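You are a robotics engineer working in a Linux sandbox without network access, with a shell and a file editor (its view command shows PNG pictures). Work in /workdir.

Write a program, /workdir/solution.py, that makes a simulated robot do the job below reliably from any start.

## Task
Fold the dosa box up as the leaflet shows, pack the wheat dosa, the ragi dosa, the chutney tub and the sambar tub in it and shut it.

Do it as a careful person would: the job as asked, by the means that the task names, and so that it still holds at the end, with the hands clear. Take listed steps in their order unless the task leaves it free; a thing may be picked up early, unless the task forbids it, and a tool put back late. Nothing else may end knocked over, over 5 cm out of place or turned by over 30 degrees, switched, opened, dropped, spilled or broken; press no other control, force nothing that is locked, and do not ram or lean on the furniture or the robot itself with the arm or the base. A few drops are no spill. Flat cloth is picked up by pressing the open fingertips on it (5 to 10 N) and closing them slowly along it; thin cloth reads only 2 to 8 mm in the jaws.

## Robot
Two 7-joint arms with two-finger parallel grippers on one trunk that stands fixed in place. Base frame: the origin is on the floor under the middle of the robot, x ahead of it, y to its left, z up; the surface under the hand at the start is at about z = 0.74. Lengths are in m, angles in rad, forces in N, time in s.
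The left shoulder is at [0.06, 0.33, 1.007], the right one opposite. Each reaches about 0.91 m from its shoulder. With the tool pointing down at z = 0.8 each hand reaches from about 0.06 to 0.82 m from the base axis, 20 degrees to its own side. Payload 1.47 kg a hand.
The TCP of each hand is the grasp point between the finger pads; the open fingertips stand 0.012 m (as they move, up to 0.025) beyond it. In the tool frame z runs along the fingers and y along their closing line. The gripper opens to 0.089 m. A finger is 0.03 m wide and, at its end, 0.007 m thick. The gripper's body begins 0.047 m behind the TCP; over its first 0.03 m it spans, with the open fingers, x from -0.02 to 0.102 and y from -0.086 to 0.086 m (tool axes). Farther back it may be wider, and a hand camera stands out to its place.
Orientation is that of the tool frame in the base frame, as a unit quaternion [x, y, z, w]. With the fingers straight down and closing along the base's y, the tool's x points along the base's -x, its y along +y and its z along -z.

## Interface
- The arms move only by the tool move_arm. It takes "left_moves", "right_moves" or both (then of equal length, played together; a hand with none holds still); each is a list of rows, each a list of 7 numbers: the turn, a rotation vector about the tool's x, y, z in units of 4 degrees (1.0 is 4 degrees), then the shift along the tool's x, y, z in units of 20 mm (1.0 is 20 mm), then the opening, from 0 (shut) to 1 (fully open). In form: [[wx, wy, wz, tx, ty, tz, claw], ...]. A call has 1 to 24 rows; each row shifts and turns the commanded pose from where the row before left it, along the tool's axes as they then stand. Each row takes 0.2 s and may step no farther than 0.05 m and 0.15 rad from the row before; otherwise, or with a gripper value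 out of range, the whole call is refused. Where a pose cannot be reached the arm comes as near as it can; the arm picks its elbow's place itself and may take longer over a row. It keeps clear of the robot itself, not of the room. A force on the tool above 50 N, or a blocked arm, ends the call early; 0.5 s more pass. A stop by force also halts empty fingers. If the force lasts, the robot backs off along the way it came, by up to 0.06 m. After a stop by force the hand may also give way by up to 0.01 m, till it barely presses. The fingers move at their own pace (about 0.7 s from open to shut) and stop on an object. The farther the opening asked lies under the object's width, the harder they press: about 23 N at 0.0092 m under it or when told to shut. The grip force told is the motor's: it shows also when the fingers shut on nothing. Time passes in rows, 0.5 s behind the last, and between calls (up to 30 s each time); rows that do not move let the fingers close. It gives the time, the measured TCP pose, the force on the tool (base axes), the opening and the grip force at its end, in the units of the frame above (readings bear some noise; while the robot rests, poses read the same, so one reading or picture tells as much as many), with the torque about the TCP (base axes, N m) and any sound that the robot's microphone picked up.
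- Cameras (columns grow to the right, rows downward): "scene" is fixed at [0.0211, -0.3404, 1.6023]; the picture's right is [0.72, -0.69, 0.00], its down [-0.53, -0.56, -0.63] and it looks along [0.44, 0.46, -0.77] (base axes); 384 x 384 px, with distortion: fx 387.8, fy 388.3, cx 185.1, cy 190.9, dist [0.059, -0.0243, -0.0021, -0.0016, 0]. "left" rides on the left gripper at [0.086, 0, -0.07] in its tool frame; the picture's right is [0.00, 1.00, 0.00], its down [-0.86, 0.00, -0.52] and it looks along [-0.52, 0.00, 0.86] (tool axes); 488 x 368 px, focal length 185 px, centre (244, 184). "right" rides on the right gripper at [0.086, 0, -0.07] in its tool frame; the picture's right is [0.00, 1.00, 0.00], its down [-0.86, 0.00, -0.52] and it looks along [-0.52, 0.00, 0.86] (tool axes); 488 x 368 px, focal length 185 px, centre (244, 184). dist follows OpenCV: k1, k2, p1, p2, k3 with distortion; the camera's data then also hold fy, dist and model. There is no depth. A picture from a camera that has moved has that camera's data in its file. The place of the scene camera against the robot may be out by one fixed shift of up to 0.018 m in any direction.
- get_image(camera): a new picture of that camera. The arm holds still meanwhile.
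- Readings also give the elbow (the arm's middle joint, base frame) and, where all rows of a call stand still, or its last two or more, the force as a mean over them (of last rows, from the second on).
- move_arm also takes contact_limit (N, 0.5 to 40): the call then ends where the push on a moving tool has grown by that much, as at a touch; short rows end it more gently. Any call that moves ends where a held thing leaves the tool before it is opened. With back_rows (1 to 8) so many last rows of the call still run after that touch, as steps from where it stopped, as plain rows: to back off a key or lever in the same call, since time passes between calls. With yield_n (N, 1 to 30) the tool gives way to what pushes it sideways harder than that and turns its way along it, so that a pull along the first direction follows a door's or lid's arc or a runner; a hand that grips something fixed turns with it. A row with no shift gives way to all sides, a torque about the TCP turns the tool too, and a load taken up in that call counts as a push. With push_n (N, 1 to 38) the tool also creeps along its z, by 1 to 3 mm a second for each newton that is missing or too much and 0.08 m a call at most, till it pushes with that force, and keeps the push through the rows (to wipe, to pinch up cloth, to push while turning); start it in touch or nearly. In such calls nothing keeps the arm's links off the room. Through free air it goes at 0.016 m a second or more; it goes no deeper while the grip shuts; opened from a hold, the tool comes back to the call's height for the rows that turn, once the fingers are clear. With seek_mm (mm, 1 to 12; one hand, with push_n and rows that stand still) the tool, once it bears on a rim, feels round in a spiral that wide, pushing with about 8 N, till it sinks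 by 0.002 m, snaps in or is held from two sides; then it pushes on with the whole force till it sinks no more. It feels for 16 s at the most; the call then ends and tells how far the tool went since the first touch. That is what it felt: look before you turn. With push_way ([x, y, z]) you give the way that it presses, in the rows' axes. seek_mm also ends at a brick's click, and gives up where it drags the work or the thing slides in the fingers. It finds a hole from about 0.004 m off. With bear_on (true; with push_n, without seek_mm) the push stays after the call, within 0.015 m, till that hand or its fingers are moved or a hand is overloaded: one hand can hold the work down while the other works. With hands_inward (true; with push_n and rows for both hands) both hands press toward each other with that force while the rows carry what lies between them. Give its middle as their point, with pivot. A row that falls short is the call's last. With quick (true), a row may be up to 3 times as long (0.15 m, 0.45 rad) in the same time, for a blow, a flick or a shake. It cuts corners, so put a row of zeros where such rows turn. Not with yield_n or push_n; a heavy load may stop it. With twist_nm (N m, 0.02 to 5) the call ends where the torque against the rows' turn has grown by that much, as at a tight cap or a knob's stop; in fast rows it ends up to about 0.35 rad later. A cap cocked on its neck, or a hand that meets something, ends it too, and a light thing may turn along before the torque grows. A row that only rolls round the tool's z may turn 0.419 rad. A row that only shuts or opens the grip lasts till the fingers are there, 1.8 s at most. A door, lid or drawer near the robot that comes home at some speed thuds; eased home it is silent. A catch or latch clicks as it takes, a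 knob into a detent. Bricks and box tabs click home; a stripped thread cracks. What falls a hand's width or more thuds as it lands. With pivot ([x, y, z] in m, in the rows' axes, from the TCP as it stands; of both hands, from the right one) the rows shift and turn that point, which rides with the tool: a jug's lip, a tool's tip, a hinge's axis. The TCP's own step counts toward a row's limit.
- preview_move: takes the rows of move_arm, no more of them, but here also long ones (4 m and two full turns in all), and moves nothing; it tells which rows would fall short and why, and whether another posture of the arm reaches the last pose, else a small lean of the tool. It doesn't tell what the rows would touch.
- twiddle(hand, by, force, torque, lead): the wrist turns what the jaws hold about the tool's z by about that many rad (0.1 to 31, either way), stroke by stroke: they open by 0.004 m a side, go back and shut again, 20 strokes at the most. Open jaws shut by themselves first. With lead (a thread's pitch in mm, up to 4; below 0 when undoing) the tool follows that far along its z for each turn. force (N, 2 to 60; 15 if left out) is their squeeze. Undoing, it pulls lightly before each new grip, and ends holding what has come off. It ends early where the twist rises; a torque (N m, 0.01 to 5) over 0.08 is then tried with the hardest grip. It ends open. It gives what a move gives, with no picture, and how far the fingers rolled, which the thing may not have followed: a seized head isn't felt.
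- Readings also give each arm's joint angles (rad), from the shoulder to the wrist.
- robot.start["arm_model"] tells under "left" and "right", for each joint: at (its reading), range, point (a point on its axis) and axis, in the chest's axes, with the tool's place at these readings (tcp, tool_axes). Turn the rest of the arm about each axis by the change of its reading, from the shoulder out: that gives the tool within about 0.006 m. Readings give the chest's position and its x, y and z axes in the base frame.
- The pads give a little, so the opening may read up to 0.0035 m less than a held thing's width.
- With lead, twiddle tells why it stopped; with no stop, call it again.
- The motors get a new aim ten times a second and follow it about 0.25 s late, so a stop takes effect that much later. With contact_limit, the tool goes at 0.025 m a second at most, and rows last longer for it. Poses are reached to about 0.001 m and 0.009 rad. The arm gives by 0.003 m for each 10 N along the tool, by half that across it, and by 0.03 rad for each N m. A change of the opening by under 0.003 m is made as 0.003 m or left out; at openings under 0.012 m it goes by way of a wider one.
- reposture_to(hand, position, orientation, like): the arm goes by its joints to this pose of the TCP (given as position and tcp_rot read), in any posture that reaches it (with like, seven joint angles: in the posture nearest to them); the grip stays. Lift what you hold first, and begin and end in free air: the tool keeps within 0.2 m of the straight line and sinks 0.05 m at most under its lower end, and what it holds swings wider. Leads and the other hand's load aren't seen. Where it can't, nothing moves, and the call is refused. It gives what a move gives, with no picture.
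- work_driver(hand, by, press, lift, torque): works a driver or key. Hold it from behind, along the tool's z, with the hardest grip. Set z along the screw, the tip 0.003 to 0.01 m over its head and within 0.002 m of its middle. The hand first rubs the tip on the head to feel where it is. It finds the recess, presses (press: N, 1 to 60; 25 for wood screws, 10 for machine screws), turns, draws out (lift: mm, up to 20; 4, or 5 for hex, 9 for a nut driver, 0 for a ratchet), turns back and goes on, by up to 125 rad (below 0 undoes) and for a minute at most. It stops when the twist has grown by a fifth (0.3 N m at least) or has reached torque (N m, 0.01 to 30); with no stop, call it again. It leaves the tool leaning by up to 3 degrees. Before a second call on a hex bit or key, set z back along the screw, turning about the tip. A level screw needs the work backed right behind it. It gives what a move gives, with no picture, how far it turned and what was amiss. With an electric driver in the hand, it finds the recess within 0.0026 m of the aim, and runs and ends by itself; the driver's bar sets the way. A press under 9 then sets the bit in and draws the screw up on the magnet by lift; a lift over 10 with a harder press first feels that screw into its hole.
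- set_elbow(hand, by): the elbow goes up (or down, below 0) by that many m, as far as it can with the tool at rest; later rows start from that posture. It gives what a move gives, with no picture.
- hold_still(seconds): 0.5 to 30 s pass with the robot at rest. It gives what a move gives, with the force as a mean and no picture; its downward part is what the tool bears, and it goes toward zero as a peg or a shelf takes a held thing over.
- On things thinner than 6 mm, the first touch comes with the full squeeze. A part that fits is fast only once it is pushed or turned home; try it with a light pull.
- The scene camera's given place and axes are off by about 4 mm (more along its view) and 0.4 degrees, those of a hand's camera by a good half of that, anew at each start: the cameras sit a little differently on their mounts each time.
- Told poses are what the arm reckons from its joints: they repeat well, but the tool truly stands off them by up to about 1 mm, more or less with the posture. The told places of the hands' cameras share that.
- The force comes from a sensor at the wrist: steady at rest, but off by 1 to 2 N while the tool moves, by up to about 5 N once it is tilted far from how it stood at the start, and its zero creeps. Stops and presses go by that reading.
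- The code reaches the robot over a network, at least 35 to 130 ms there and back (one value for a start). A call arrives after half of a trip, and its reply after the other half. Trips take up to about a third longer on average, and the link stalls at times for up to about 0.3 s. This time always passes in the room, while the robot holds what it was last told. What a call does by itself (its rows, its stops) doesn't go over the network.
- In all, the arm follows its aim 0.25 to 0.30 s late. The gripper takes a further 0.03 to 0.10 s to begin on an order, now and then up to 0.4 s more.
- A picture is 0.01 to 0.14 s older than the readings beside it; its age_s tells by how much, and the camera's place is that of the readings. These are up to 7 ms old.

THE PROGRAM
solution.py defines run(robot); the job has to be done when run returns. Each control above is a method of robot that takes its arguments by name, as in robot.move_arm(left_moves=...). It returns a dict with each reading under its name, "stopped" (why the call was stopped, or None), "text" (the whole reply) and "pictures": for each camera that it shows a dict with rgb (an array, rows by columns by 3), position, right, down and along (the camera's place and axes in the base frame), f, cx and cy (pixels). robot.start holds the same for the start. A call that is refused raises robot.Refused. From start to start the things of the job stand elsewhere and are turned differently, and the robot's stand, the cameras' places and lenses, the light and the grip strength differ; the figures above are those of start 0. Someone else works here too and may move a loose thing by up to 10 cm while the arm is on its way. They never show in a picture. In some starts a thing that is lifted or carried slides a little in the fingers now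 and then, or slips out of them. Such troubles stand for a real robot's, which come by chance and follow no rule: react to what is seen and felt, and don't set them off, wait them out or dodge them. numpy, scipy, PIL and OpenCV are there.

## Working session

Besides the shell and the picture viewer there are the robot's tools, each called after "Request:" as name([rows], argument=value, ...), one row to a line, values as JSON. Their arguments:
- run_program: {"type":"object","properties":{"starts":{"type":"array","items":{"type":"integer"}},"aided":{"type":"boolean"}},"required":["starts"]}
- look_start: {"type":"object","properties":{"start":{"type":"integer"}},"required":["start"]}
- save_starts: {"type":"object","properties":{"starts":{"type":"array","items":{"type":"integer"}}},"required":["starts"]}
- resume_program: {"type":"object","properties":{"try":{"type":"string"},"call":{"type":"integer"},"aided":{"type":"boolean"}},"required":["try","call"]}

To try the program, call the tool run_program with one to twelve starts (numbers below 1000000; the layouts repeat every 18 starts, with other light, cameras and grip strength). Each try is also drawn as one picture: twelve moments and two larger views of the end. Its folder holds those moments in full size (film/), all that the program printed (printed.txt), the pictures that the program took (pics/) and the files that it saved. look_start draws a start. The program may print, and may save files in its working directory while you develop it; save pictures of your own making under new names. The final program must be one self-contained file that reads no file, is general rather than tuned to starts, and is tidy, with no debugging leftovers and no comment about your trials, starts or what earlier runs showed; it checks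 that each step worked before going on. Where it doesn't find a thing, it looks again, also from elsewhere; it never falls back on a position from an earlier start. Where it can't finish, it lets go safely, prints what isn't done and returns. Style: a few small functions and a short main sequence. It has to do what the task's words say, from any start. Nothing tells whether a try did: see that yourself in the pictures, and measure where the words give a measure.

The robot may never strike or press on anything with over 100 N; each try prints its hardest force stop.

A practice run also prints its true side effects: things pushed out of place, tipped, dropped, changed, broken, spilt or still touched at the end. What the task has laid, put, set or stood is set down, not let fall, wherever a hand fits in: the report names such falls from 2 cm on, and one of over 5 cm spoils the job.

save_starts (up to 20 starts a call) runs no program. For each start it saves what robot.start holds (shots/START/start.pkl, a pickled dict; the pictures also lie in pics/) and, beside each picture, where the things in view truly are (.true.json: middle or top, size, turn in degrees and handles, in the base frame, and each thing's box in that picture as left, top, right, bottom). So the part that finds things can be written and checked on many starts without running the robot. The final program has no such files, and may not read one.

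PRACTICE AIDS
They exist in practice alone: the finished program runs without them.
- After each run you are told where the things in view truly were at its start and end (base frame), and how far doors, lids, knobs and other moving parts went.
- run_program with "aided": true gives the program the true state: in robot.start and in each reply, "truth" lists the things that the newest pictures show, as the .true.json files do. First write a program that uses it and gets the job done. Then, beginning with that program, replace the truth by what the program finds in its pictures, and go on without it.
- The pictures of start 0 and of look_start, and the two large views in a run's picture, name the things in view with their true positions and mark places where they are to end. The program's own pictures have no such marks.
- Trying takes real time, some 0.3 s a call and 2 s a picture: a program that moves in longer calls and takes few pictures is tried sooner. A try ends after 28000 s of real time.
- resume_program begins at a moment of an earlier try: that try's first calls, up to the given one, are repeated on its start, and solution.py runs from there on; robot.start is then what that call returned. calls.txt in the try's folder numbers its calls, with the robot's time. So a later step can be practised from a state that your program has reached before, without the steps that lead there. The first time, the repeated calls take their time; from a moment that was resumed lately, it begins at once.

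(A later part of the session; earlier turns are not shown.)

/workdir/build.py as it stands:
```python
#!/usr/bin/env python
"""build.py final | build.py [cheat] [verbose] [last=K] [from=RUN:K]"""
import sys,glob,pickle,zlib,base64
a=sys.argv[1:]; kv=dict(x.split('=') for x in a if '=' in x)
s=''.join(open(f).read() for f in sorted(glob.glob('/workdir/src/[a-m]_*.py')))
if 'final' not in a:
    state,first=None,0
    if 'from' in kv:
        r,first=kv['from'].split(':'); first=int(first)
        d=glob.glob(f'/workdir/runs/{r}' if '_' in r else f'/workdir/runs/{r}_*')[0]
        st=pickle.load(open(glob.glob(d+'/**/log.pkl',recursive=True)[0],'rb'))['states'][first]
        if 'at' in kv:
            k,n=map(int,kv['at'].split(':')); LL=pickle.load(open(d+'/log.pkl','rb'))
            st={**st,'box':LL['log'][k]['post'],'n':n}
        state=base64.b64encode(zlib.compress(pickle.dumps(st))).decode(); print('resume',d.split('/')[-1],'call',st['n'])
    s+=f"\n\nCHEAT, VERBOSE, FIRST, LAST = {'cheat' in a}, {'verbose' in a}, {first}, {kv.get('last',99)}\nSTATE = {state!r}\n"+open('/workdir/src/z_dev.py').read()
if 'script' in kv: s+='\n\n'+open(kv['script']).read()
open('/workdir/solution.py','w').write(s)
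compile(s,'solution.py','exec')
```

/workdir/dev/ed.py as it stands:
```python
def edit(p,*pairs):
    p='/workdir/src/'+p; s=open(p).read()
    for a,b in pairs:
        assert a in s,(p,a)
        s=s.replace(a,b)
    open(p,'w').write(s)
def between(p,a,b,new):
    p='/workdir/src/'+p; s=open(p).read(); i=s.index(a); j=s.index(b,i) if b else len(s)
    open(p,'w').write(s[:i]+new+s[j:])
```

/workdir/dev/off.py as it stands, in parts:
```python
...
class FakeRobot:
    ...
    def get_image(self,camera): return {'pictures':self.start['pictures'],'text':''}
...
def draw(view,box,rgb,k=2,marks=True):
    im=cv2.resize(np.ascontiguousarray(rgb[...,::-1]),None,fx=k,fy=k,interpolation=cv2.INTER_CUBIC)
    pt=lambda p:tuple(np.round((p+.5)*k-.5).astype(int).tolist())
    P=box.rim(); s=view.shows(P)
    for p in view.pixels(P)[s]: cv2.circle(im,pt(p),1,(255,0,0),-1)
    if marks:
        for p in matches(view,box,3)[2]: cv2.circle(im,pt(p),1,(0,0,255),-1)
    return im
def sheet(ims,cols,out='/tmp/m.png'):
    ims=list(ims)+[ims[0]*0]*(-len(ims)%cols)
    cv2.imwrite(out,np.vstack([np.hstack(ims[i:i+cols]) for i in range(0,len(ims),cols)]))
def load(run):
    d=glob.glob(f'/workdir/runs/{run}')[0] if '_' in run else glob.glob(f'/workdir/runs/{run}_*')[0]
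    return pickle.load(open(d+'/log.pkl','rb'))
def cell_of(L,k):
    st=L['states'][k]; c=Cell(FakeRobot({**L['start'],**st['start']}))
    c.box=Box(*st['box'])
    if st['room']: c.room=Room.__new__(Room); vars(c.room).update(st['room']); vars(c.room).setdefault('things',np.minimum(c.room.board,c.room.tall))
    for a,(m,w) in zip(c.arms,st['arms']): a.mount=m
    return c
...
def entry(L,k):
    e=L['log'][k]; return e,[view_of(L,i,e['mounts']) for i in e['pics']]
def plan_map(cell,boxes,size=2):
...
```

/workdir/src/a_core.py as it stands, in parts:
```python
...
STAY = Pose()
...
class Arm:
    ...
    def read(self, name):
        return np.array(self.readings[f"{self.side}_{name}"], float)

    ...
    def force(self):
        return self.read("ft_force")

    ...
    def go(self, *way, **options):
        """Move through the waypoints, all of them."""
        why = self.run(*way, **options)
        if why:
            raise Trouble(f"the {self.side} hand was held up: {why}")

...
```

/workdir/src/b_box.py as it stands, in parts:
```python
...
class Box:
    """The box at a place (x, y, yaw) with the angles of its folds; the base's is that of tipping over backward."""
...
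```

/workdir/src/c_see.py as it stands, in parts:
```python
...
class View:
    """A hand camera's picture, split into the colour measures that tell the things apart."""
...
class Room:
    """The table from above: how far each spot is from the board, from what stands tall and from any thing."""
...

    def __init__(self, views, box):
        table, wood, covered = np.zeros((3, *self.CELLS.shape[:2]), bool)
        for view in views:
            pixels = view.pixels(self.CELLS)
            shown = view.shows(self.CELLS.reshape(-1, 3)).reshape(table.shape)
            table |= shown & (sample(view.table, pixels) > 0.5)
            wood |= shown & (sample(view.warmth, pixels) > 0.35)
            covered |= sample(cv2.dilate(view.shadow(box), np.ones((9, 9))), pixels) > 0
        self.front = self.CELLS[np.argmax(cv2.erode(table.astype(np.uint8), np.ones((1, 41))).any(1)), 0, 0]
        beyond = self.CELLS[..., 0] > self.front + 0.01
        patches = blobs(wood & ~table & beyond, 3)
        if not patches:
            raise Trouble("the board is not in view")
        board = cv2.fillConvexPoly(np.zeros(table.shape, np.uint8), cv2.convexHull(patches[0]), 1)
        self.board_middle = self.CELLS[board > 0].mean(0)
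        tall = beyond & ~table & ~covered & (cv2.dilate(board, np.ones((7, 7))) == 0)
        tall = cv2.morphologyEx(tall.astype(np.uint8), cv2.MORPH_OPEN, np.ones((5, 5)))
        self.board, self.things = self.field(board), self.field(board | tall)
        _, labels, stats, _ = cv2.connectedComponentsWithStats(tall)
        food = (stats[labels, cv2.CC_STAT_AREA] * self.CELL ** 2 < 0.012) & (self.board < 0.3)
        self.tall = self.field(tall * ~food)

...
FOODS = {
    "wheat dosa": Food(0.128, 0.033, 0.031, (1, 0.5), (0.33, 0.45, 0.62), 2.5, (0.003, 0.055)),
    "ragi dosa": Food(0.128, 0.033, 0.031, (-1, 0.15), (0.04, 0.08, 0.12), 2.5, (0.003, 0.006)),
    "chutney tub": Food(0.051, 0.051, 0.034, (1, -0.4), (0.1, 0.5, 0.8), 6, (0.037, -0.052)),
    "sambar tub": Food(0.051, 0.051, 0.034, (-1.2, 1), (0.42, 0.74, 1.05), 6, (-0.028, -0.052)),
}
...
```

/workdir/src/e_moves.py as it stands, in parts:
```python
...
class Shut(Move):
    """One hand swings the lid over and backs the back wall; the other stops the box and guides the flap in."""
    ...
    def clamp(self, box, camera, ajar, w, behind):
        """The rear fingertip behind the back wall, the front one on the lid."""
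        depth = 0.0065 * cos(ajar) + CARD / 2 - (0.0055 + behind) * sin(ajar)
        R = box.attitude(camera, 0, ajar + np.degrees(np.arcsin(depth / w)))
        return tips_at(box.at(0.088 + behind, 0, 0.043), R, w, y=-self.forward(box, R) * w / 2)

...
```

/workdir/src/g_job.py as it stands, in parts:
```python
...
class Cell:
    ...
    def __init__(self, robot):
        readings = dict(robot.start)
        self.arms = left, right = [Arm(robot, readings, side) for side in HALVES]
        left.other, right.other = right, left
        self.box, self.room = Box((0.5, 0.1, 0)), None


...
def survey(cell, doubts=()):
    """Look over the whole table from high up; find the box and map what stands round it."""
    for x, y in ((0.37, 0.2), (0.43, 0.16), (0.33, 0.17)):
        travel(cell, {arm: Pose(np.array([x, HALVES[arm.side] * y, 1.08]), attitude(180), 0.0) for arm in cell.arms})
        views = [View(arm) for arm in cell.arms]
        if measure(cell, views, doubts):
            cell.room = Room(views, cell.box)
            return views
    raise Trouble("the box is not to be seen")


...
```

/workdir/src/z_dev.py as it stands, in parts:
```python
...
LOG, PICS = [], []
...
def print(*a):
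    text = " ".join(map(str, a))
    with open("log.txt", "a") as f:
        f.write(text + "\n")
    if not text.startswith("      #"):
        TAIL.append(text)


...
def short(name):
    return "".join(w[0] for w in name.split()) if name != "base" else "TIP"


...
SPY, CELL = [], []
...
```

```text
truly, at the start (base frame, m): dosa box middle [0.444, 0.145, 0.741], turned -106.0 degrees; wheat dosa middle [0.355, -0.196, 0.765], turned -114.0 degrees; dosa box inside top [0.445, 0.144, 0.743], turned -106.0 degrees; ragi dosa middle [0.417, -0.228, 0.765], turned -119.0 degrees; chutney tub middle [0.521, -0.231, 0.767], turned -117.0 degrees; sambar tub middle [0.479, -0.311, 0.767], turned -117.0 degrees; parts board middle [0.438, -0.239, 0.745], turned -117.0 degrees; dosa box right side middle [0.409, 0.024, 0.741], turned to 0.0 degrees (shut 90.0, open 0.0); dosa box back wall middle [0.55, 0.114, 0.741], turned to -0.0 degrees (shut 90.0, open 0.0); dosa box right back ear middle [0.515, -0.006, 0.741], turned to 0.0 degrees (shut 90.0, open 0.0); dosa box front wall middle [0.337, 0.175, 0.741], turned to -0.0 degrees (shut 90.0, open 0.0); dosa box right front ear middle [0.301, 0.055, 0.741], turned to -0.0 degrees (shut 90.0, open 0.0); dosa box wall top middle [0.311, 0.183, 0.741], turned to -0.0 degrees (shut 90.0, open 0.0); dosa box left side middle [0.478, 0.266, 0.741], turned to 0.0 degrees (shut 90.0, open 0.0); dosa box lid middle [0.652, 0.085, 0.741], turned to 0.0 degrees (shut 90.0, open 0.0); dosa box right lid wing middle [0.623, -0.027, 0.741], turned to 0.0 degrees (shut 90.0, open 0.0)
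truly, at the end (base frame, m): dosa box wall top middle [0.344, 0.249, 0.79], turned to 89.9 degrees (shut 90.0, open 0.0); dosa box lid middle [0.408, 0.188, 0.787], turned to 92.5 degrees (shut 90.0, open 0.0); dosa box lid flap middle [0.349, 0.244, 0.764], turned to 87.6 degrees (shut 90.0, open 0.0); dosa box front wall middle [0.341, 0.252, 0.766], turned to 89.4 degrees (shut 90.0, open 0.0); dosa box left lid wing middle [0.474, 0.259, 0.768], turned to 88.9 degrees (shut 90.0, open 0.0); dosa box right side middle [0.333, 0.118, 0.766], turned to 89.4 degrees (shut 90.0, open 0.0); dosa box left side middle [0.474, 0.264, 0.766], turned to 90.3 degrees (shut 90.0, open 0.0); dosa box back wall middle [0.466, 0.131, 0.766], turned to 89.4 degrees (shut 90.0, open 0.0); parts board middle [0.438, -0.239, 0.745], turned -117.0 degrees
truly, parts that move: dosa box right side turns from 90 (shut) to 0 (open) degrees: 0 at the start, 0 to 150.1 on the way, 89.4 at the end; dosa box back wall turns from 90 (shut) to 0 (open) degrees: -0 at the start, -0.1 to 90.5 on the way, 89.4 at the end; dosa box right back ear turns from 90 (shut) to 0 (open) degrees: 0 at the start, -42.3 to 146 on the way, 89.9 at the end; dosa box front wall turns from 90 (shut) to 0 (open) degrees: -0 at the start, -0 to 90.6 on the way, 89.4 at the end; dosa box right front ear turns from 90 (shut) to 0 (open) degrees: -0 at the start, -42.4 to 144.1 on the way, 89.6 at the end; dosa box wall top turns from 90 (shut) to 0 (open) degrees: -0 at the start, -0 to 97.6 on the way, 89.9 at the end; dosa box left side turns from 90 (shut) to 0 (open) degrees: 0 at the start, 0 to 147.4 on the way, 90.3 at the end; dosa box lid turns from 90 (shut) to 0 (open) degrees: 0 at the start, -1.1 to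 92.5 on the way, 92.5 at the end
== finished (#447 t809) mounts [array([-0.8,  1.2, -1.1, -1.6,  0.1, -2. ]), array([ 1.6,  1.8,  5.5,  0.9, -0.8,  6.5])]

start 233: the program ran to its end; ended at 799 s after 438 calls; force stops 0; side effects: none; picture: runs/061_start233/film.png
truly, at the start (base frame, m): dosa box middle [0.52, 0.2, 0.741], turned -118.0 degrees; wheat dosa middle [0.395, -0.221, 0.765], turned -34.0 degrees; dosa box inside top [0.521, 0.199, 0.743], turned -118.0 degrees; ragi dosa middle [0.437, -0.165, 0.765], turned -39.0 degrees; chutney tub middle [0.458, -0.063, 0.767], turned -37.0 degrees; sambar tub middle [0.53, -0.118, 0.767], turned -37.0 degrees; dosa box front wall middle [0.421, 0.252, 0.741], turned to -0.0 degrees (shut 90.0, open 0.0); dosa box wall top middle [0.397, 0.264, 0.741], turned to -0.0 degrees (shut 90.0, open 0.0); dosa box inner wall middle [0.373, 0.277, 0.741], turned to -0.0 degrees (shut 90.0, open 0.0); dosa box right front ear middle [0.362, 0.141, 0.741], turned to -0.0 degrees (shut 90.0, open 0.0); dosa box right side middle [0.461, 0.089, 0.741], turned to 0.0 degrees (shut 90.0, open 0.0); parts board middle [0.452, -0.146, 0.745], turned -37.0 degrees; dosa box left front ear middle [0.478, 0.364, 0.741], turned to -0.0 degrees (shut 90.0, open 0.0); dosa box left side middle [0.578, 0.312, 0.741], turned to 0.0 degrees (shut 90.0, open 0.0); dosa box back wall middle [0.618, 0.149, 0.741], turned to -0.0 degrees (shut 90.0, open 0.0); dosa box right back ear middle [0.559, 0.038, 0.741], turned to 0.0 degrees (shut 90.0, open 0.0)
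truly, at the end (base frame, m): dosa box wall top middle [0.282, 0.148, 0.79], turned to 89.5 degrees (shut 90.0, open 0.0); dosa box lid middle [0.365, 0.178, 0.788], turned to 90.4 degrees (shut 90.0, open 0.0); dosa box lid flap middle [0.288, 0.15, 0.768], turned to 89.9 degrees (shut 90.0, open 0.0); dosa box inner wall middle [0.285, 0.149, 0.766], turned to 89.6 degrees (shut 90.0, open 0.0); dosa box front wall middle [0.279, 0.147, 0.766], turned to 89.4 degrees (shut 90.0, open 0.0); dosa box left lid wing middle [0.329, 0.268, 0.77], turned to 88.6 degrees (shut 90.0, open 0.0); dosa box left side middle [0.326, 0.272, 0.766], turned to 89.2 degrees (shut 90.0, open 0.0); dosa box right side middle [0.395, 0.08, 0.766], turned to 89.8 degrees (shut 90.0, open 0.0); parts board middle [0.452, -0.146, 0.745], turned -37.0 degrees
truly, parts that move: dosa box front wall turns from 90 (shut) to 0 (open) degrees: -0 at the start, -0 to 90.6 on the way, 89.4 at the end; dosa box wall top turns from 90 (shut) to 0 (open) degrees: -0 at the start, -0 to 97.6 on the way, 89.5 at the end; dosa box inner wall turns from 90 (shut) to 0 (open) degrees: -0 at the start, -0 to 109.6 on the way, 89.6 at the end; dosa box right front ear turns from 90 (shut) to 0 (open) degrees: -0 at the start, -37.5 to 145.5 on the way, 89.6 at the end; dosa box right side turns from 90 (shut) to 0 (open) degrees: 0 at the start, 0 to 148.9 on the way, 89.8 at the end; dosa box left front ear turns from 90 (shut) to 0 (open) degrees: -0 at the start, -27.9 to 149.8 on the way, 89.6 at the end; dosa box left side turns from 90 (shut) to 0 (open) degrees: 0 at the start, 0 to 146.4 on the way, 89.2 at the end; dosa box back wall turns from 90 (shut) to 0 (open) degrees: -0 at the start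, -0.1 to 90.5 on the way, 90.3 at the end
== finished (#438 t799) mounts [array([-0.2,  0.7, -0.9, -1.5,  2.7, -2.8]), array([-1.1,  0.6, -1.4,  2.9, -0.9,  2.6])]

start 235: the program ran to its end; ended at 1112 s after 548 calls; force stops 0; side effects: none; picture: runs/061_start235/film.png
truly, at the start (base frame, m): dosa box middle [0.571, 0.182, 0.741], turned 8.0 degrees; wheat dosa middle [0.756, -0.179, 0.765], turned 103.0 degrees; dosa box inside top [0.571, 0.184, 0.743], turned 8.0 degrees; ragi dosa middle [0.688, -0.191, 0.765], turned 98.0 degrees; chutney tub middle [0.603, -0.252, 0.767], turned 100.0 degrees; sambar tub middle [0.587, -0.164, 0.767], turned 100.0 degrees; dosa box left side middle [0.447, 0.165, 0.741], turned to 0.0 degrees (shut 90.0, open 0.0); dosa box left front ear middle [0.463, 0.053, 0.741], turned to -0.0 degrees (shut 90.0, open 0.0); dosa box front wall middle [0.587, 0.072, 0.741], turned to -0.0 degrees (shut 90.0, open 0.0); dosa box left back ear middle [0.432, 0.274, 0.741], turned to 0.0 degrees (shut 90.0, open 0.0); dosa box wall top middle [0.59, 0.045, 0.741], turned to -0.0 degrees (shut 90.0, open 0.0); dosa box inner wall middle [0.594, 0.019, 0.741], turned to -0.0 degrees (shut 90.0, open 0.0); parts board middle [0.664, -0.196, 0.745], turned 100.0 degrees; dosa box back wall middle [0.556, 0.292, 0.741], turned to -0.0 degrees (shut 90.0, open 0.0); dosa box right side middle [0.696, 0.2, 0.741], turned to 0.0 degrees (shut 90.0, open 0.0); dosa box left lid wing middle [0.426, 0.383, 0.741], turned to 0.0 degrees (shut 90.0, open 0.0)
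truly, at the end (base frame, m): dosa box middle [0.487, -0.028, 0.741], turned 1.0 degrees; wheat dosa middle [0.425, -0.013, 0.758], turned 90.0 degrees; dosa box inside top [0.487, -0.026, 0.743], turned 1.0 degrees; ragi dosa middle [0.475, -0.018, 0.758], turned 90.0 degrees; chutney tub middle [0.537, 0.017, 0.76], turned 102.0 degrees; sambar tub middle [0.536, -0.042, 0.76], turned -14.0 degrees; dosa box lid flap middle [0.484, 0.13, 0.936], turned to 80.1 degrees (shut 90.0, open 0.0); dosa box left lid wing middle [0.387, 0.103, 0.858], turned to 87.9 degrees (shut 90.0, open 0.0); dosa box lid middle [0.484, 0.122, 0.849], turned to 32.9 degrees (shut 90.0, open 0.0); dosa box right lid wing middle [0.583, 0.107, 0.858], turned to 85.9 degrees (shut 90.0, open 0.0); dosa box wall top middle [0.489, -0.111, 0.789], turned to 91.0 degrees (shut 90.0, open 0.0); dosa box front wall middle [0.489, -0.115, 0.766], turned to 89.4 degrees (shut 90.0, open 0.0); dosa box inner wall middle [0.489, -0.107, 0.766], turned to 88.2 degrees (shut 90.0, open 0.0); dosa box left back ear middle [0.411, 0.056, 0.765], turned to 86.3 degrees (shut 90.0, open 0.0); dosa box left side middle [0.386, -0.03, 0.766], turned to 90.3 degrees (shut 90.0, open 0.0); dosa box back wall middle [0.485, 0.078, 0.757], turned to 38.8 degrees (shut 90.0, open 0.0)
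truly, parts that move: dosa box left side turns from 90 (shut) to 0 (open) degrees: 0 at the start, 0 to 148.5 on the way, 90.3 at the end; dosa box left front ear turns from 90 (shut) to 0 (open) degrees: -0 at the start, -35.8 to 143.1 on the way, 89.6 at the end; dosa box front wall turns from 90 (shut) to 0 (open) degrees: -0 at the start, -0 to 90.6 on the way, 89.4 at the end; dosa box left back ear turns from 90 (shut) to 0 (open) degrees: 0 at the start, -35.8 to 146.3 on the way, 86.3 at the end; dosa box wall top turns from 90 (shut) to 0 (open) degrees: -0 at the start, -0 to 97.6 on the way, 91 at the end; dosa box inner wall turns from 90 (shut) to 0 (open) degrees: -0 at the start, -0 to 109.5 on the way, 88.2 at the end; dosa box back wall turns from 90 (shut) to 0 (open) degrees: -0 at the start, -0 to 90.5 on the way, 38.8 at the end; dosa box right side turns from 90 (shut) to 0 (open) degrees: 0 at the start, 0 to 143.9 on the way, 91.2 at the end
   !! track the box is not where it was
Trying again: the box is not where it was
   !! track the box is not where it was
Trying again: the box is not where it was
   !! track the box is not where it was
STOPPED: the card does not stay as it is folded

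start 253: the program ran to its end; ended at 764 s after 375 calls; force stops 0; side effects: none; picture: runs/061_start253/film.png
truly, at the start (base frame, m): dosa box middle [0.571, 0.182, 0.741], turned 8.0 degrees; wheat dosa middle [0.756, -0.179, 0.765], turned 103.0 degrees; dosa box inside top [0.571, 0.184, 0.743], turned 8.0 degrees; ragi dosa middle [0.688, -0.191, 0.765], turned 98.0 degrees; chutney tub middle [0.603, -0.252, 0.767], turned 100.0 degrees; sambar tub middle [0.587, -0.164, 0.767], turned 100.0 degrees; dosa box left side middle [0.447, 0.165, 0.741], turned to 0.0 degrees (shut 90.0, open 0.0); dosa box left back ear middle [0.432, 0.274, 0.741], turned to 0.0 degrees (shut 90.0, open 0.0); dosa box left front ear middle [0.463, 0.053, 0.741], turned to -0.0 degrees (shut 90.0, open 0.0); dosa box back wall middle [0.556, 0.292, 0.741], turned to -0.0 degrees (shut 90.0, open 0.0); dosa box front wall middle [0.587, 0.072, 0.741], turned to -0.0 degrees (shut 90.0, open 0.0); dosa box wall top middle [0.59, 0.045, 0.741], turned to -0.0 degrees (shut 90.0, open 0.0); dosa box left lid wing middle [0.426, 0.383, 0.741], turned to 0.0 degrees (shut 90.0, open 0.0); parts board middle [0.664, -0.196, 0.745], turned 100.0 degrees; dosa box inner wall middle [0.594, 0.019, 0.741], turned to -0.0 degrees (shut 90.0, open 0.0); dosa box lid middle [0.541, 0.396, 0.741], turned to 0.0 degrees (shut 90.0, open 0.0)
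truly, at the end (base frame, m): dosa box middle [0.51, -0.117, 0.752], turned 5.0 degrees; wheat dosa middle [0.756, -0.179, 0.765], turned 103.0 degrees; dosa box inside top [0.51, -0.115, 0.753], turned 5.0 degrees; ragi dosa middle [0.687, -0.192, 0.765], turned 98.0 degrees; chutney tub middle [0.605, -0.256, 0.767], turned 104.0 degrees; sambar tub middle [0.566, -0.224, 0.767], turned 106.0 degrees; dosa box lid flap middle [0.485, 0.157, 0.855], turned to 63.8 degrees (shut 90.0, open 0.0); dosa box left lid wing middle [0.395, 0.07, 0.817], turned to 87.7 degrees (shut 90.0, open 0.0); dosa box wall top middle [0.517, -0.194, 0.81], turned to 89.8 degrees (shut 90.0, open 0.0); dosa box left side middle [0.409, -0.123, 0.776], turned to 89.9 degrees (shut 90.0, open 0.0); dosa box lid middle [0.492, 0.084, 0.799], turned to -1.3 degrees (shut 90.0, open 0.0); dosa box front wall middle [0.517, -0.2, 0.787], turned to 89.4 degrees (shut 90.0, open 0.0); dosa box inner wall middle [0.517, -0.193, 0.786], turned to 89.4 degrees (shut 90.0, open 0.0); dosa box left back ear middle [0.428, -0.037, 0.765], turned to 85.2 degrees (shut 90.0, open 0.0); dosa box right lid wing middle [0.59, 0.087, 0.817], turned to 88.0 degrees (shut 90.0, open 0.0); dosa box right side middle [0.611, -0.105, 0.776], turned to 89.1 degrees (shut 90.0, open 0.0)
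truly, parts that move: dosa box left side turns from 90 (shut) to 0 (open) degrees: 0 at the start, 0 to 149 on the way, 89.9 at the end; dosa box left back ear turns from 90 (shut) to 0 (open) degrees: 0 at the start, -37.6 to 148.1 on the way, 85.2 at the end; dosa box left front ear turns from 90 (shut) to 0 (open) degrees: -0 at the start, -37.7 to 143.9 on the way, 89.6 at the end; dosa box back wall turns from 90 (shut) to 0 (open) degrees: -0 at the start, -0.3 to 89.5 on the way, 34.2 at the end; dosa box front wall turns from 90 (shut) to 0 (open) degrees: -0 at the start, -0 to 91 on the way, 89.4 at the end; dosa box wall top turns from 90 (shut) to 0 (open) degrees: -0 at the start, -0 to 98.1 on the way, 89.8 at the end; dosa box left lid wing turns from 90 (shut) to 0 (open) degrees: 0 at the start, 0 to 150.5 on the way, 87.7 at the end; dosa box inner wall turns from 90 (shut) to 0 (open) degrees: -0 at the start, -0 to 108.8 on the way, 89.4 at the end
   !! track the box is not where it was
Trying again: the box is not where it was
   !! track the box is not where it was
Trying again: the box is not where it was
   !! track the box is not where it was
STOPPED: the card does not stay as it is folded

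start 181: the program ran to its end; ended at 910 s after 481 calls; force stops 0; side effects: none; picture: runs/061_start181/film.png
truly, at the start (base frame, m): dosa box middle [0.571, 0.182, 0.741], turned 8.0 degrees; wheat dosa middle [0.756, -0.179, 0.765], turned 103.0 degrees; dosa box inside top [0.571, 0.184, 0.743], turned 8.0 degrees; ragi dosa middle [0.688, -0.191, 0.765], turned 98.0 degrees; chutney tub middle [0.603, -0.252, 0.767], turned 100.0 degrees; sambar tub middle [0.587, -0.164, 0.767], turned 100.0 degrees; dosa box left side middle [0.447, 0.165, 0.741], turned to 0.0 degrees (shut 90.0, open 0.0); dosa box left front ear middle [0.463, 0.053, 0.741], turned to -0.0 degrees (shut 90.0, open 0.0); dosa box left back ear middle [0.432, 0.274, 0.741], turned to 0.0 degrees (shut 90.0, open 0.0); dosa box front wall middle [0.587, 0.072, 0.741], turned to -0.0 degrees (shut 90.0, open 0.0); dosa box back wall middle [0.556, 0.292, 0.741], turned to -0.0 degrees (shut 90.0, open 0.0); dosa box wall top middle [0.59, 0.045, 0.741], turned to -0.0 degrees (shut 90.0, open 0.0); dosa box inner wall middle [0.594, 0.019, 0.741], turned to -0.0 degrees (shut 90.0, open 0.0); dosa box left lid wing middle [0.426, 0.383, 0.741], turned to 0.0 degrees (shut 90.0, open 0.0); dosa box lid middle [0.541, 0.396, 0.741], turned to 0.0 degrees (shut 90.0, open 0.0); dosa box right side middle [0.696, 0.2, 0.741], turned to 0.0 degrees (shut 90.0, open 0.0)
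truly, at the end (base frame, m): dosa box inside top [0.511, 0.049, 0.743], turned 2.0 degrees; dosa box wall top middle [0.514, -0.037, 0.789], turned to 91.4 degrees (shut 90.0, open 0.0); dosa box lid middle [0.511, 0.052, 0.788], turned to 92.0 degrees (shut 90.0, open 0.0); dosa box lid flap middle [0.514, -0.029, 0.766], turned to 88.0 degrees (shut 90.0, open 0.0); dosa box inner wall middle [0.514, -0.033, 0.766], turned to 87.7 degrees (shut 90.0, open 0.0); dosa box front wall middle [0.515, -0.04, 0.766], turned to 89.4 degrees (shut 90.0, open 0.0); dosa box left lid wing middle [0.413, 0.046, 0.769], turned to 87.8 degrees (shut 90.0, open 0.0); dosa box left side middle [0.41, 0.043, 0.766], turned to 89.9 degrees (shut 90.0, open 0.0); dosa box right side middle [0.613, 0.051, 0.766], turned to 89.3 degrees (shut 90.0, open 0.0); parts board middle [0.664, -0.196, 0.745], turned 100.0 degrees
truly, parts that move: dosa box left side turns from 90 (shut) to 0 (open) degrees: 0 at the start, 0 to 148.2 on the way, 89.9 at the end; dosa box left front ear turns from 90 (shut) to 0 (open) degrees: -0 at the start, -34.4 to 140.7 on the way, 89.6 at the end; dosa box left back ear turns from 90 (shut) to 0 (open) degrees: 0 at the start, -34.3 to 145.2 on the way, 89.5 at the end; dosa box front wall turns from 90 (shut) to 0 (open) degrees: -0 at the start, -0.1 to 91.3 on the way, 89.4 at the end; dosa box back wall turns from 90 (shut) to 0 (open) degrees: -0 at the start, -0.3 to 90.5 on the way, 89.2 at the end; dosa box wall top turns from 90 (shut) to 0 (open) degrees: -0 at the start, -0 to 98.2 on the way, 91.4 at the end; dosa box inner wall turns from 90 (shut) to 0 (open) degrees: -0 at the start, -0 to 110 on the way, 87.7 at the end; dosa box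 left lid wing turns from 90 (shut) to 0 (open) degrees: 0 at the start, 0 to 150.4 on the way, 87.8 at the end
== finished (#481 t909) mounts [array([ 0.4,  1.7,  2.6,  1.2, -0.1,  3.7]), array([ 1.5,  1.8,  1. , -0.3, -0.6,  1.1])]

start 234: the program ran to its end; ended at 833 s after 454 calls; force stops 0; side effects: none; picture: runs/061_start234/film.png
truly, at the start (base frame, m): dosa box middle [0.447, 0.21, 0.741], turned -105.0 degrees; wheat dosa middle [0.412, -0.051, 0.765], turned -161.0 degrees; dosa box inside top [0.448, 0.209, 0.743], turned -105.0 degrees; ragi dosa middle [0.431, -0.118, 0.765], turned -166.0 degrees; chutney tub middle [0.501, -0.195, 0.767], turned -164.0 degrees; sambar tub middle [0.414, -0.221, 0.767], turned -164.0 degrees; dosa box lid middle [0.656, 0.154, 0.741], turned to 0.0 degrees (shut 90.0, open 0.0); dosa box back wall middle [0.554, 0.181, 0.741], turned to -0.0 degrees (shut 90.0, open 0.0); dosa box left lid wing middle [0.688, 0.264, 0.741], turned to 0.0 degrees (shut 90.0, open 0.0); dosa box left back ear middle [0.586, 0.302, 0.741], turned to 0.0 degrees (shut 90.0, open 0.0); dosa box lid flap middle [0.753, 0.127, 0.741], turned to 0.0 degrees (shut 90.0, open 0.0); dosa box right lid wing middle [0.629, 0.041, 0.741], turned to 0.0 degrees (shut 90.0, open 0.0); dosa box right back ear middle [0.521, 0.06, 0.741], turned to 0.0 degrees (shut 90.0, open 0.0); dosa box left side middle [0.479, 0.331, 0.741], turned to 0.0 degrees (shut 90.0, open 0.0); parts board middle [0.438, -0.141, 0.745], turned -164.0 degrees; dosa box right side middle [0.414, 0.088, 0.741], turned to 0.0 degrees (shut 90.0, open 0.0)
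truly, at the end (base frame, m): dosa box wall top middle [0.27, 0.131, 0.79], turned to 89.3 degrees (shut 90.0, open 0.0); dosa box lid middle [0.355, 0.156, 0.788], turned to 91.0 degrees (shut 90.0, open 0.0); dosa box lid flap middle [0.277, 0.133, 0.768], turned to 89.1 degrees (shut 90.0, open 0.0); dosa box inner wall middle [0.274, 0.132, 0.766], turned to 89.8 degrees (shut 90.0, open 0.0); dosa box front wall middle [0.267, 0.13, 0.766], turned to 89.4 degrees (shut 90.0, open 0.0); dosa box right lid wing middle [0.38, 0.061, 0.77], turned to 87.8 degrees (shut 90.0, open 0.0); dosa box left side middle [0.321, 0.252, 0.766], turned to 89.2 degrees (shut 90.0, open 0.0); dosa box right side middle [0.379, 0.057, 0.766], turned to 90.0 degrees (shut 90.0, open 0.0); dosa box back wall middle [0.433, 0.179, 0.766], turned to 89.7 degrees (shut 90.0, open 0.0); parts board middle [0.438, -0.141, 0.745], turned -164.0 degrees
truly, parts that move: dosa box lid turns from 90 (shut) to 0 (open) degrees: 0 at the start, -0.9 to 91 on the way, 91 at the end; dosa box back wall turns from 90 (shut) to 0 (open) degrees: -0 at the start, -0 to 90.5 on the way, 89.7 at the end; dosa box left lid wing turns from 90 (shut) to 0 (open) degrees: 0 at the start, 0 to 151.2 on the way, 88.2 at the end; dosa box left back ear turns from 90 (shut) to 0 (open) degrees: 0 at the start, -38 to 145.9 on the way, 89.6 at the end; dosa box lid flap turns from 90 (shut) to 0 (open) degrees: 0 at the start, 0 to 124 on the way, 89.1 at the end; dosa box right lid wing turns from 90 (shut) to 0 (open) degrees: 0 at the start, 0 to 149.2 on the way, 87.8 at the end; dosa box right back ear turns from 90 (shut) to 0 (open) degrees: 0 at the start, -34.3 to 147.9 on the way, 89.6 at the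 end; dosa box left side turns from 90 (shut) to 0 (open) degrees: 0 at the start, 0 to 149.1 on the way, 89.2 at the end
== finished (#454 t832) mounts [array([ 2.2,  1. ,  0.3, -1.1, -3.3,  1.5]), array([ 3.5,  0.7,  3.8,  0.5, -0.8, -0.6])]
```

```bash
cd /workdir && cat > dev/brief.sh <<'EOF'
#!/bin/bash
# brief log: drop call lines and the tray's constant folds
grep -v "^      #" runs/$1/log.txt | sed -E 's/ (fw|wt|iw|ls|rs|lfe|rfe|lbe|rbe) (8|9)[0-9](\/(8|9)[0-9])?//g' | cut -c1-${2:-170}
EOF
chmod +x dev/brief.sh; dev/brief.sh 061_start253 | sed -n '/== 2/,$p'; echo; dev/brief.sh 061_start235 | sed -n '/== 3/,$p' | grep -v "food\["
```

```text
== 2 fold the back wall, the wings and the flap (#199 t402)
  #204 t414 survey[26] (0.528 0.121 71.3) err [-0.8  1.9  0.3]
  #208 t429 track[27] (0.529 0.121 71.2) err [-0.1  1.2  0.2]
 > Slide [ 0.483  -0.0141 32.2622]: left (1, 0) aid None  (#208)
  #214 t437 track[28] (0.484 -0.014 32.7) err [-0.1  0.5 -0.3]
  #216 t439 track[29] (0.484 -0.014 32.7) err [-0.2  0.  -0.3]
 > Tip : left (1, 0) aid None  (#216)
  #227 t462 track[30] (0.485 -0.013 32.8)  TIP 39 bw 39/39
  #232 t471 track[31] (0.486 -0.013 32.8) err [-0.2  0.2  0. ] TIP 39/38 bw 39/39
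 > Crease left wing: left (False, 0) aid ((0.2, -0.045), 135)  (#232)
  #236 t477 track[32] (0.485 -0.013 32.8) err [-0.4  0.4  0.1] TIP 39/38 bw 39/38
  #251 t505 track[33] (0.485 -0.013 32.8) err [ 0.1 -0.1  0.1] TIP 38/38 bw 38/38 lw 88/88
  #258 t520 survey[34] (0.484 -0.013 32.7)  TIP 38 bw 38/38 lw 88/88
  #262 t535 track[35] (0.484 -0.014 33.0)  TIP 38 bw 38/38 lw 88/88
 > Slide [ 0.521  -0.1104 98.6713]: left (1, 0) aid None  (#262)
  #268 t544 track[36] (0.521 -0.111 98.4)  TIP 38 bw 38/38 lw 87/88
  #273 t553 track[37] (0.522 -0.110 98.7) err [ 0.2 -0.8  0.1] TIP 37/38 bw 37/38 lw 87/88
 > Crease right wing: left (False, 0) aid ((0.2, 0.045), 180)  (#273)
  #277 t558 track[38] (0.522 -0.110 98.7) err [ 0.2 -0.4  0.1] TIP 37/38 bw 37/38 lw 87/88
  #292 t586 track[39] (0.520 -0.110 98.4) err [ 0.1  0.8 -0.2] TIP 36/37 bw 36/37 lw 86/88 rw 90/88
  #297 t596 track[40] (0.520 -0.110 98.4) err [-0.3  1.  -0.2] TIP 36/37 bw 36/37 lw 87/88 rw 90/88
 > Crease flap: left (False, 0) aid ((0.2, 0), 180)  (#297)
  #302 t603 track[41] (0.520 -0.111 98.5) err [-0.4  0.8 -0.2] TIP 36/37 bw 36/37 lw 87/88 rw 90/88
  #317 t626 track[42] (0.520 -0.112 98.4) err [-1.4  0.4 -0.2] TIP 39/37 bw 39/37 f 61/64 lw 87/88 rw 90/88
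  #324 t640 track[43] (0.522 -0.111 98.2)  TIP 37 bw 37/37 f 61 lw 86 rw 90
 > Tip : right (-1, 0) aid None  (#324)
  #333 t652 track[44] (0.510 -0.114 94.9)  TIP 0 bw 28/34 l -2 f 61 lw 85 rw 90/88
== 3 pack the food (#333 t652)
  #339 t661 survey[45] (0.512 -0.116 95.6) err [ 6.3 -2.6  0.5] TIP 0/7 bw 27 l -1/-1 f 65/64 lw 85/88 rw 90/88
   !! track the box is not where it was
  #343 t675 track[46] (0.512 -0.116 95.6)  TIP 0 bw 27/34 l -1 f 65 lw 85/88 rw 90
Trying again: the box is not where it was
  #348 t688 survey[47] (0.512 -0.116 95.5) err [ 6.6 -2.4  0.4] TIP 0/7 bw 27 l -1/-1 f 66/64 lw 85/88 rw 90/88
   !! track the box is not where it was
  #352 t700 track[48] (0.512 -0.116 95.5)  TIP 0 bw 27/34 l -1 f 66 lw 85/88 rw 90
Trying again: the box is not where it was
  #357 t713 survey[49] (0.512 -0.116 95.5) err [ 6.5 -2.4  0.3] TIP 0/7 bw 27 l -1/-1 f 66/64 lw 85/88 rbe 79 rw 90/88
   !! track the box is not where it was
  #361 t726 track[50] (0.512 -0.116 95.5)  TIP 0 bw 27/34 l -1 f 66 lw 85/88 rbe 79 rw 90
Trying again: the box is not where it was
  #366 t739 survey[51] (0.512 -0.116 95.5) err [ 6.8 -2.2  0.3] TIP 0/7 bw 27 l -1/-1 f 67/64 lw 85/88 rbe 78 rw 90/88
   !! track the box is not where it was
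  #370 t752 track[52] (0.512 -0.116 95.5)  TIP 0 bw 27/34 l -1 f 67 lw 85/88 rbe 78 rw 90
Trying again: the box is not where it was
  #375 t764 survey[53] (0.512 -0.117 95.5) err [ 6.1 -2.3  0.4] TIP 0/7 bw 27 l -1/-1 f 66/64 lw 85/88 rbe 77 rw 90/88
STOPPED: the card does not stay as it is folded

== 3 pack the food (#335 t665)
  #340 t674 survey[45] (0.526 -0.144 88.5) err [ 4.6 -3.6  1.3] TIP 0/15 bw 17 l -1/-2 f 67/64 lw 83/88 rw 90
  #344 t683 track[46] (0.521 -0.134 87.0)  TIP 0 bw 18/33 l -1 f 67 lw 83/88 rw 90
 > Slide [ 0.5036 -0.0313 94.4869]: right (1, 0) aid None  (#344)
   !! track the box is not where it was
  #350 t691 track[47] (0.504 -0.031 94.5)  TIP 0 bw 18/32 l -1 f 67 lw 83/88 rw 90
Trying again: the box is not where it was
  #355 t699 survey[48] (0.519 -0.029 103.3) err [ 5.6 -3.5  0.5] TIP 0/12 bw 18 l 1/-2 f 69/64 lw 84/88 rw 90/87
  #360 t714 track[49] (0.516 -0.025 102.3)  TIP 0 bw 20/32 l 1 f 69 lw 84/88 rw 90
 > Slide [ 0.5036 -0.0313 94.4869]: left (1, 0) aid None  (#360)
  #366 t721 track[50] (0.511 -0.030 99.5) err [-0.8  2.4 -0.5] TIP 0 bw 20/31 l 1/-2 f 69 lw 85/88 rw 90
  #371 t733 survey[51] (0.512 -0.030 99.8) err [-0.9  0.8 -0.2] TIP 0 bw 28 l 2/-2 f 62/64 lw 86/88 rw 90/87
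  #375 t747 track[52] (0.511 -0.031 100.1) err [-1.7  2.3  0.1] TIP 0 bw 30/31 l 2/-2 f 62 lw 87/88 rw 90
 > Slide [ 0.4899  0.0374 87.8354]: left (1, 0) aid None  (#375)
  #381 t756 track[53] (0.487 0.037 87.6) err [-2.3  2.5 -0.4] TIP 0 bw 33/31 l 2 f 62 lw 87/88 rw 90
  #403 t794 track[57] (0.487 0.037 87.8) err [-1.8  2.9 -0.2] TIP 0 bw 33/31 l 1 f 62 lw 87 rw 90
  #425 t830 track[62] (0.487 0.037 87.7) err [-2.   2.5 -0.3] TIP 0 bw 34/31 l 1 f 62 lw 87 rw 90
  #448 t868 track[67] (0.488 0.038 87.2) err [-1.3  2.1 -0.8] TIP 0 bw 32/31 l 1/-2 f 62 lw 91 rw 90/87
  #472 t907 track[73] (0.488 0.038 87.3) err [-0.9  1.6 -0.7] TIP 0 bw 33/31 l 1 f 62 lw 91 rw 90
  #477 t910 track[75] (0.487 0.037 87.5) err [-2.   2.6 -0.5] TIP 0 bw 33/31 l 1 f 62 lw 92 rw 90
== 4 shut the lid (#481 t910)
  #484 t915 track[80] (0.487 0.041 87.2) err [ 1.4  2.7 -0.8] TIP 0 bw 32 l -3/-2 f 63/64 lw 90/88 rw 90/87
  #487 t917 track[81] (0.488 0.040 87.1) err [ 0.7  2.5 -0.9] TIP 0 bw 33 l -4/-2 f 64/64 lw 89/88 rw 90/87
 > Shut : left -90 aid 180  (#487)
  #489 t920 track[82] (0.488 0.040 87.1) err [ 1.3  2.6 -0.9] TIP 0 bw 34 l -5/-2 f 64/64 lw 89 rw 90/87
  #508 t963 track[83] (0.487 -0.020 90.0) err [-0.2  1.6 -0. ] TIP 0 bw 80/80 l 96/18 f 90/82 lw 90/88 rw 90/86
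  #511 t975 track[84] (0.485 -0.027 90.8) err [ 0.6  1.9 -0.2] TIP 0 bw 80 l 96/40 f 90/82 lw 90/88 rw 90
 > Press : left 180 aid None  (#511)
  #518 t990 track[85] (0.485 -0.027 90.8) err [ 0.6  1.8 -0.2] TIP 0 bw 25/39 l 47/33 f 90/80 lw 90/88 rw 90/86
   !! track the box is not where it was
  #523 t1002 track[86] (0.485 -0.027 90.8) err [ 0.6  1.8 -0.2] TIP 0 bw 25 l 47/33 f 90/80 lw 90/88 rw 90/86
Trying again: the box is not where it was
  #527 t1012 survey[87] (0.484 -0.030 91.0) err [-1.6  2.7 -0. ] TIP 0 bw 49 l 20/33 f 90/80 lw 90/88 rw 90/86
   !! track the box is not where it was
  #530 t1035 track[88] (0.484 -0.030 91.0) err [-1.6  2.7 -0. ] TIP 0 bw 49 l 20/33 f 90/80 lw 90/88 rw 90/86
Trying again: the box is not where it was
  #534 t1045 survey[89] (0.484 -0.029 91.0) err [-1.3  3.   0. ] TIP 0 bw 49 l 19/33 f 90/80 lw 90/88 rw 90/86
   !! track the box is not where it was
  #537 t1068 track[90] (0.484 -0.029 91.0) err [-1.3  3.   0. ] TIP 0 bw 49 l 19/33 f 90/80 lw 90/88 rw 90/86
Trying again: the box is not where it was
  #541 t1078 survey[91] (0.484 -0.029 91.1) err [-1.3  2.8  0.1] TIP 0 bw 50 l 18/33 f 90/80 lw 90/88 rw 90/86
   !! track the box is not where it was
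  #544 t1101 track[92] (0.484 -0.029 91.1) err [-1.3  2.8  0.1] TIP 0 bw 50 l 18/33 f 90/80 lw 90/88 rw 90/86
Trying again: the box is not where it was
  #548 t1112 survey[93] (0.484 -0.029 91.0) err [-1.4  2.5  0. ] TIP 0 bw 49 l 20/33 f 90/80 lw 90/88 rw 90/86
STOPPED: the card does not stay as it is folded
```

```bash
cd /workdir && cat > /tmp/v.py <<'EOF'
exec(open('/workdir/dev/off.py').read())
L=load('061_start253')
ims=[];maps=[]
c=cell_of(L,2)
for k in (1,26,34):
    e,vs=entry(L,k)
    b=Box(*e['post'])
    c.room=Room(vs[:2],b)
    maps.append(plan_map(c,[b,Box((0.521,-0.1104,98.67),b.folds)]))
    if k==34:
        for v in vs: ims.append(draw(v,b,v.rgb,k=1,marks=False))
sheet(maps,3,'/tmp/a.png'); sheet(ims,2)
EOF
OMP_NUM_THREADS=1 python3 /tmp/v.py
```

```text
(no output)
```

View /tmp/a.png

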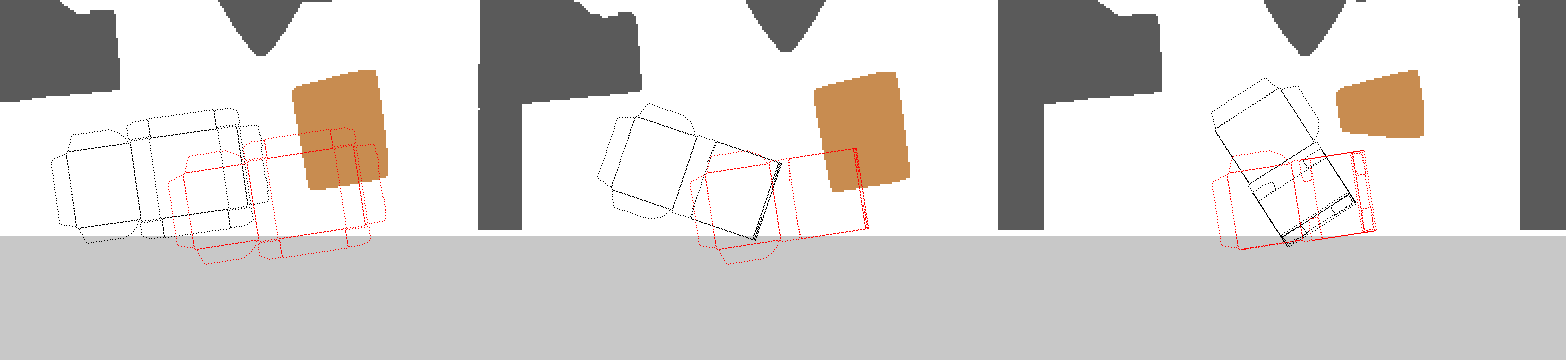

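```bash
cd /workdir && sed -n '/> Shut/,/#511 t/p' runs/061_start235/log.txt | cut -c1-130; cat > /tmp/v.py <<'EOF'
exec(open('/workdir/dev/off.py').read())
L=load('061_start235')
ims=[]
for k in (82,83,85):
    e,vs=entry(L,k)
    b=Box(*e['post'])
    for v in vs: ims.append(draw(v,b,v.rgb,k=1,marks=False))
sheet(ims,3)
EOF
OMP_NUM_THREADS=1 python3 /tmp/v.py
```

```text
 > Shut : left -90 aid 180  (#487)
      #488 r [-104.3    0.8   57.5] [-0.5  0.1 -0.6] w 0.0 g 23.2 o [-0.  0. -0.]
  #489 t920 track[82] (0.488 0.040 87.1) err [ 1.3  2.6 -0.9] TIP 0 fw 90/89 wt 90/91 iw 90/88 bw 34 l -5/-2 f 64/64 ls 90/91 lfe 
      #490 l [312.7  -0.1  96.9] [-0.4 -0.2  0. ] w 0.0 g 22.3 o [ 0. -0. -1.]
      #491 l [ 90.3   0.  211.6] [ 0.2 -0.3 -0.2] w 0.0 g 22.9 o [-0.  0. -0.]
      #492 l [ 77.3   0.3 140.2] [0.6 0.8 0.7] w 88.0 g 0.3 o [-1.  0. -0.]
      #493 r [-133.3    0.8   91.4] [ 0.   0.  -0.4] w 0.0 g 23.2 o [1. 0. 1.]
      #494 l [59.7  0.2 71.4] [1.5 0.4 2.5] w 88.4 g 0.0 o [-1.  0.  1.]
      #495 l [56.7 -0.1 73.1] [ 1.8 -0.3  1.1] w 74.8 g 0.0 o [-1.  0.  0.]
      #496 r [-96.   -0.1  77.7] [-3.5 -0.2  1.8] w 0.0 g 22.7 o [3. 1. 3.]
      #497 l [56.1 -2.8 77.6] [11.4  5.9 17. ] w 76.4 g 3.4 o [-10.  -2.  -0.]
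      #498 r [-129.3    0.5   93.3] [ 0.2  0.2 -0.5] w 0.0 g 22.9 o [ 1. -0.  4.]
      #499 l [49.  -2.  69.3] [ 5.   2.2 11.5] w 75.6 g 1.9 o [-1. -0. -1.]
      #500 l [53.4  0.8 82.4] [0.8 0.1 0. ] w 74.0 g 0.0 o [-0.  0.  0.]
      #501 l [ 57.7   0.  159.8] [ 0.  -0.2  0.1] w 74.0 g 0.0 o [-1.  1.  1.]
      #502 r [-124.1    1.   158.7] [-0.4  0.2 -0.8] w 0.0 g 22.7 o [ 1. -1. -0.]
      #507 l [435.4 189.7 229.6] [-0.1 -0.3 -0.5] w 0.0 g 22.2 o [ 0.  0. -0.]
  #508 t963 track[83] (0.487 -0.020 90.0) err [-0.2  1.6 -0. ] TIP 0 fw 90/89 wt 90/91 iw 90/88 bw 80/80 l 96/18 f 90/82 ls 90/91 
  #511 t975 track[84] (0.485 -0.027 90.8) err [ 0.6  1.9 -0.2] TIP 0 fw 90/89 wt 90/91 iw 90/88 bw 80 l 96/40 f 90/82 ls 90/90 lfe
```

View /tmp/m.png

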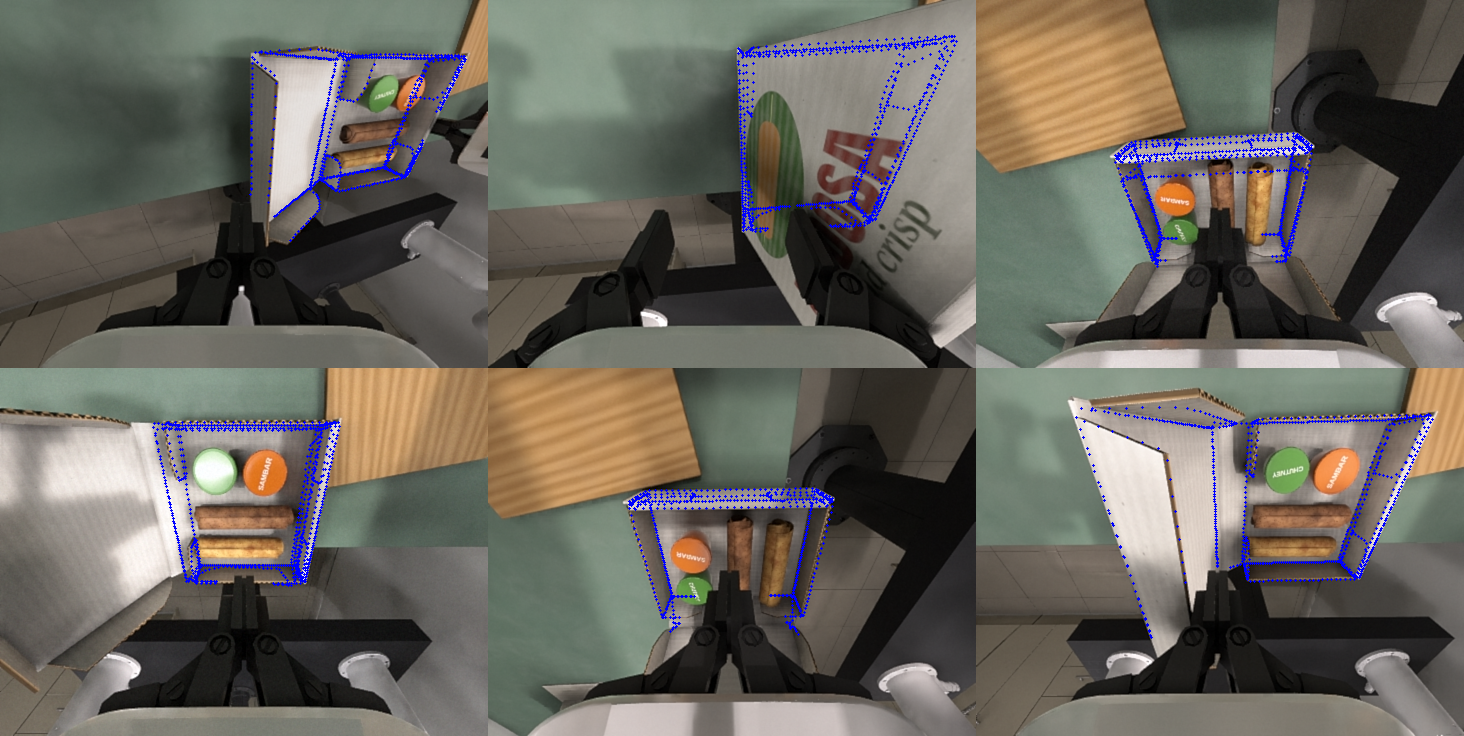

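```bash
cd /workdir && cat > /tmp/e.py <<'EOF'
exec(open('/workdir/dev/ed.py').read())
edit('c_see.py',('''    def __init__(self, views, box):
        table, wood, covered = np.zeros((3, *self.CELLS.shape[:2]), bool)
''','''    def __init__(self, views, box, earlier=None):
        table, wood, covered = np.zeros((3, *self.CELLS.shape[:2]), bool)
        if earlier:
            wood |= earlier.board < 0  # it stays where the table does not show
'''))
edit('g_job.py',("cell.room = Room(views, cell.box)","cell.room = Room(views, cell.box, cell.room)"))
EOF
python3 /tmp/e.py; cat > dev/s1.py <<'EOF'
def peek(cell, tag):
    T = {}
    for arm in cell.arms:
        View(arm)
        T.update(PICS[-1]["truth"])
    r = SPY[0].get_image(camera="scene")
    T.update(PICS[-1]["truth"]); PICS.pop()
    b = cell.box
    builtins.print(tag, {short(k): T[k]["now"] for k in T if "now" in T[k]}, {k: np.round((np.array(T[k]["centre"]) - b.o) @ b.R * 1000) for k in T if k in (*FOODS, "dosa box", "front wall", "flap")}, [np.round(a.force() @ b.R, 1) for a in cell.arms])


def script(cell):
    left, right = cell.arms
    left.aim = left.aim._replace(w=0.074)
    box = Box(cell.box.place - 0.004 * cell.box.R[:, 0])
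    m = Shut()
    peek(cell, "17.5")
    for a in (14, 11, 8):
        left.go(m.clamp(box, -90, a, 0.074, 0), STAY, step=0.002)
        peek(cell, a)
    global FIRST
    FIRST = 9
EOF
./build.py from=061_start235:4 at=82:496 script=dev/s1.py
```

```text
resume 061_start235 call 496
```

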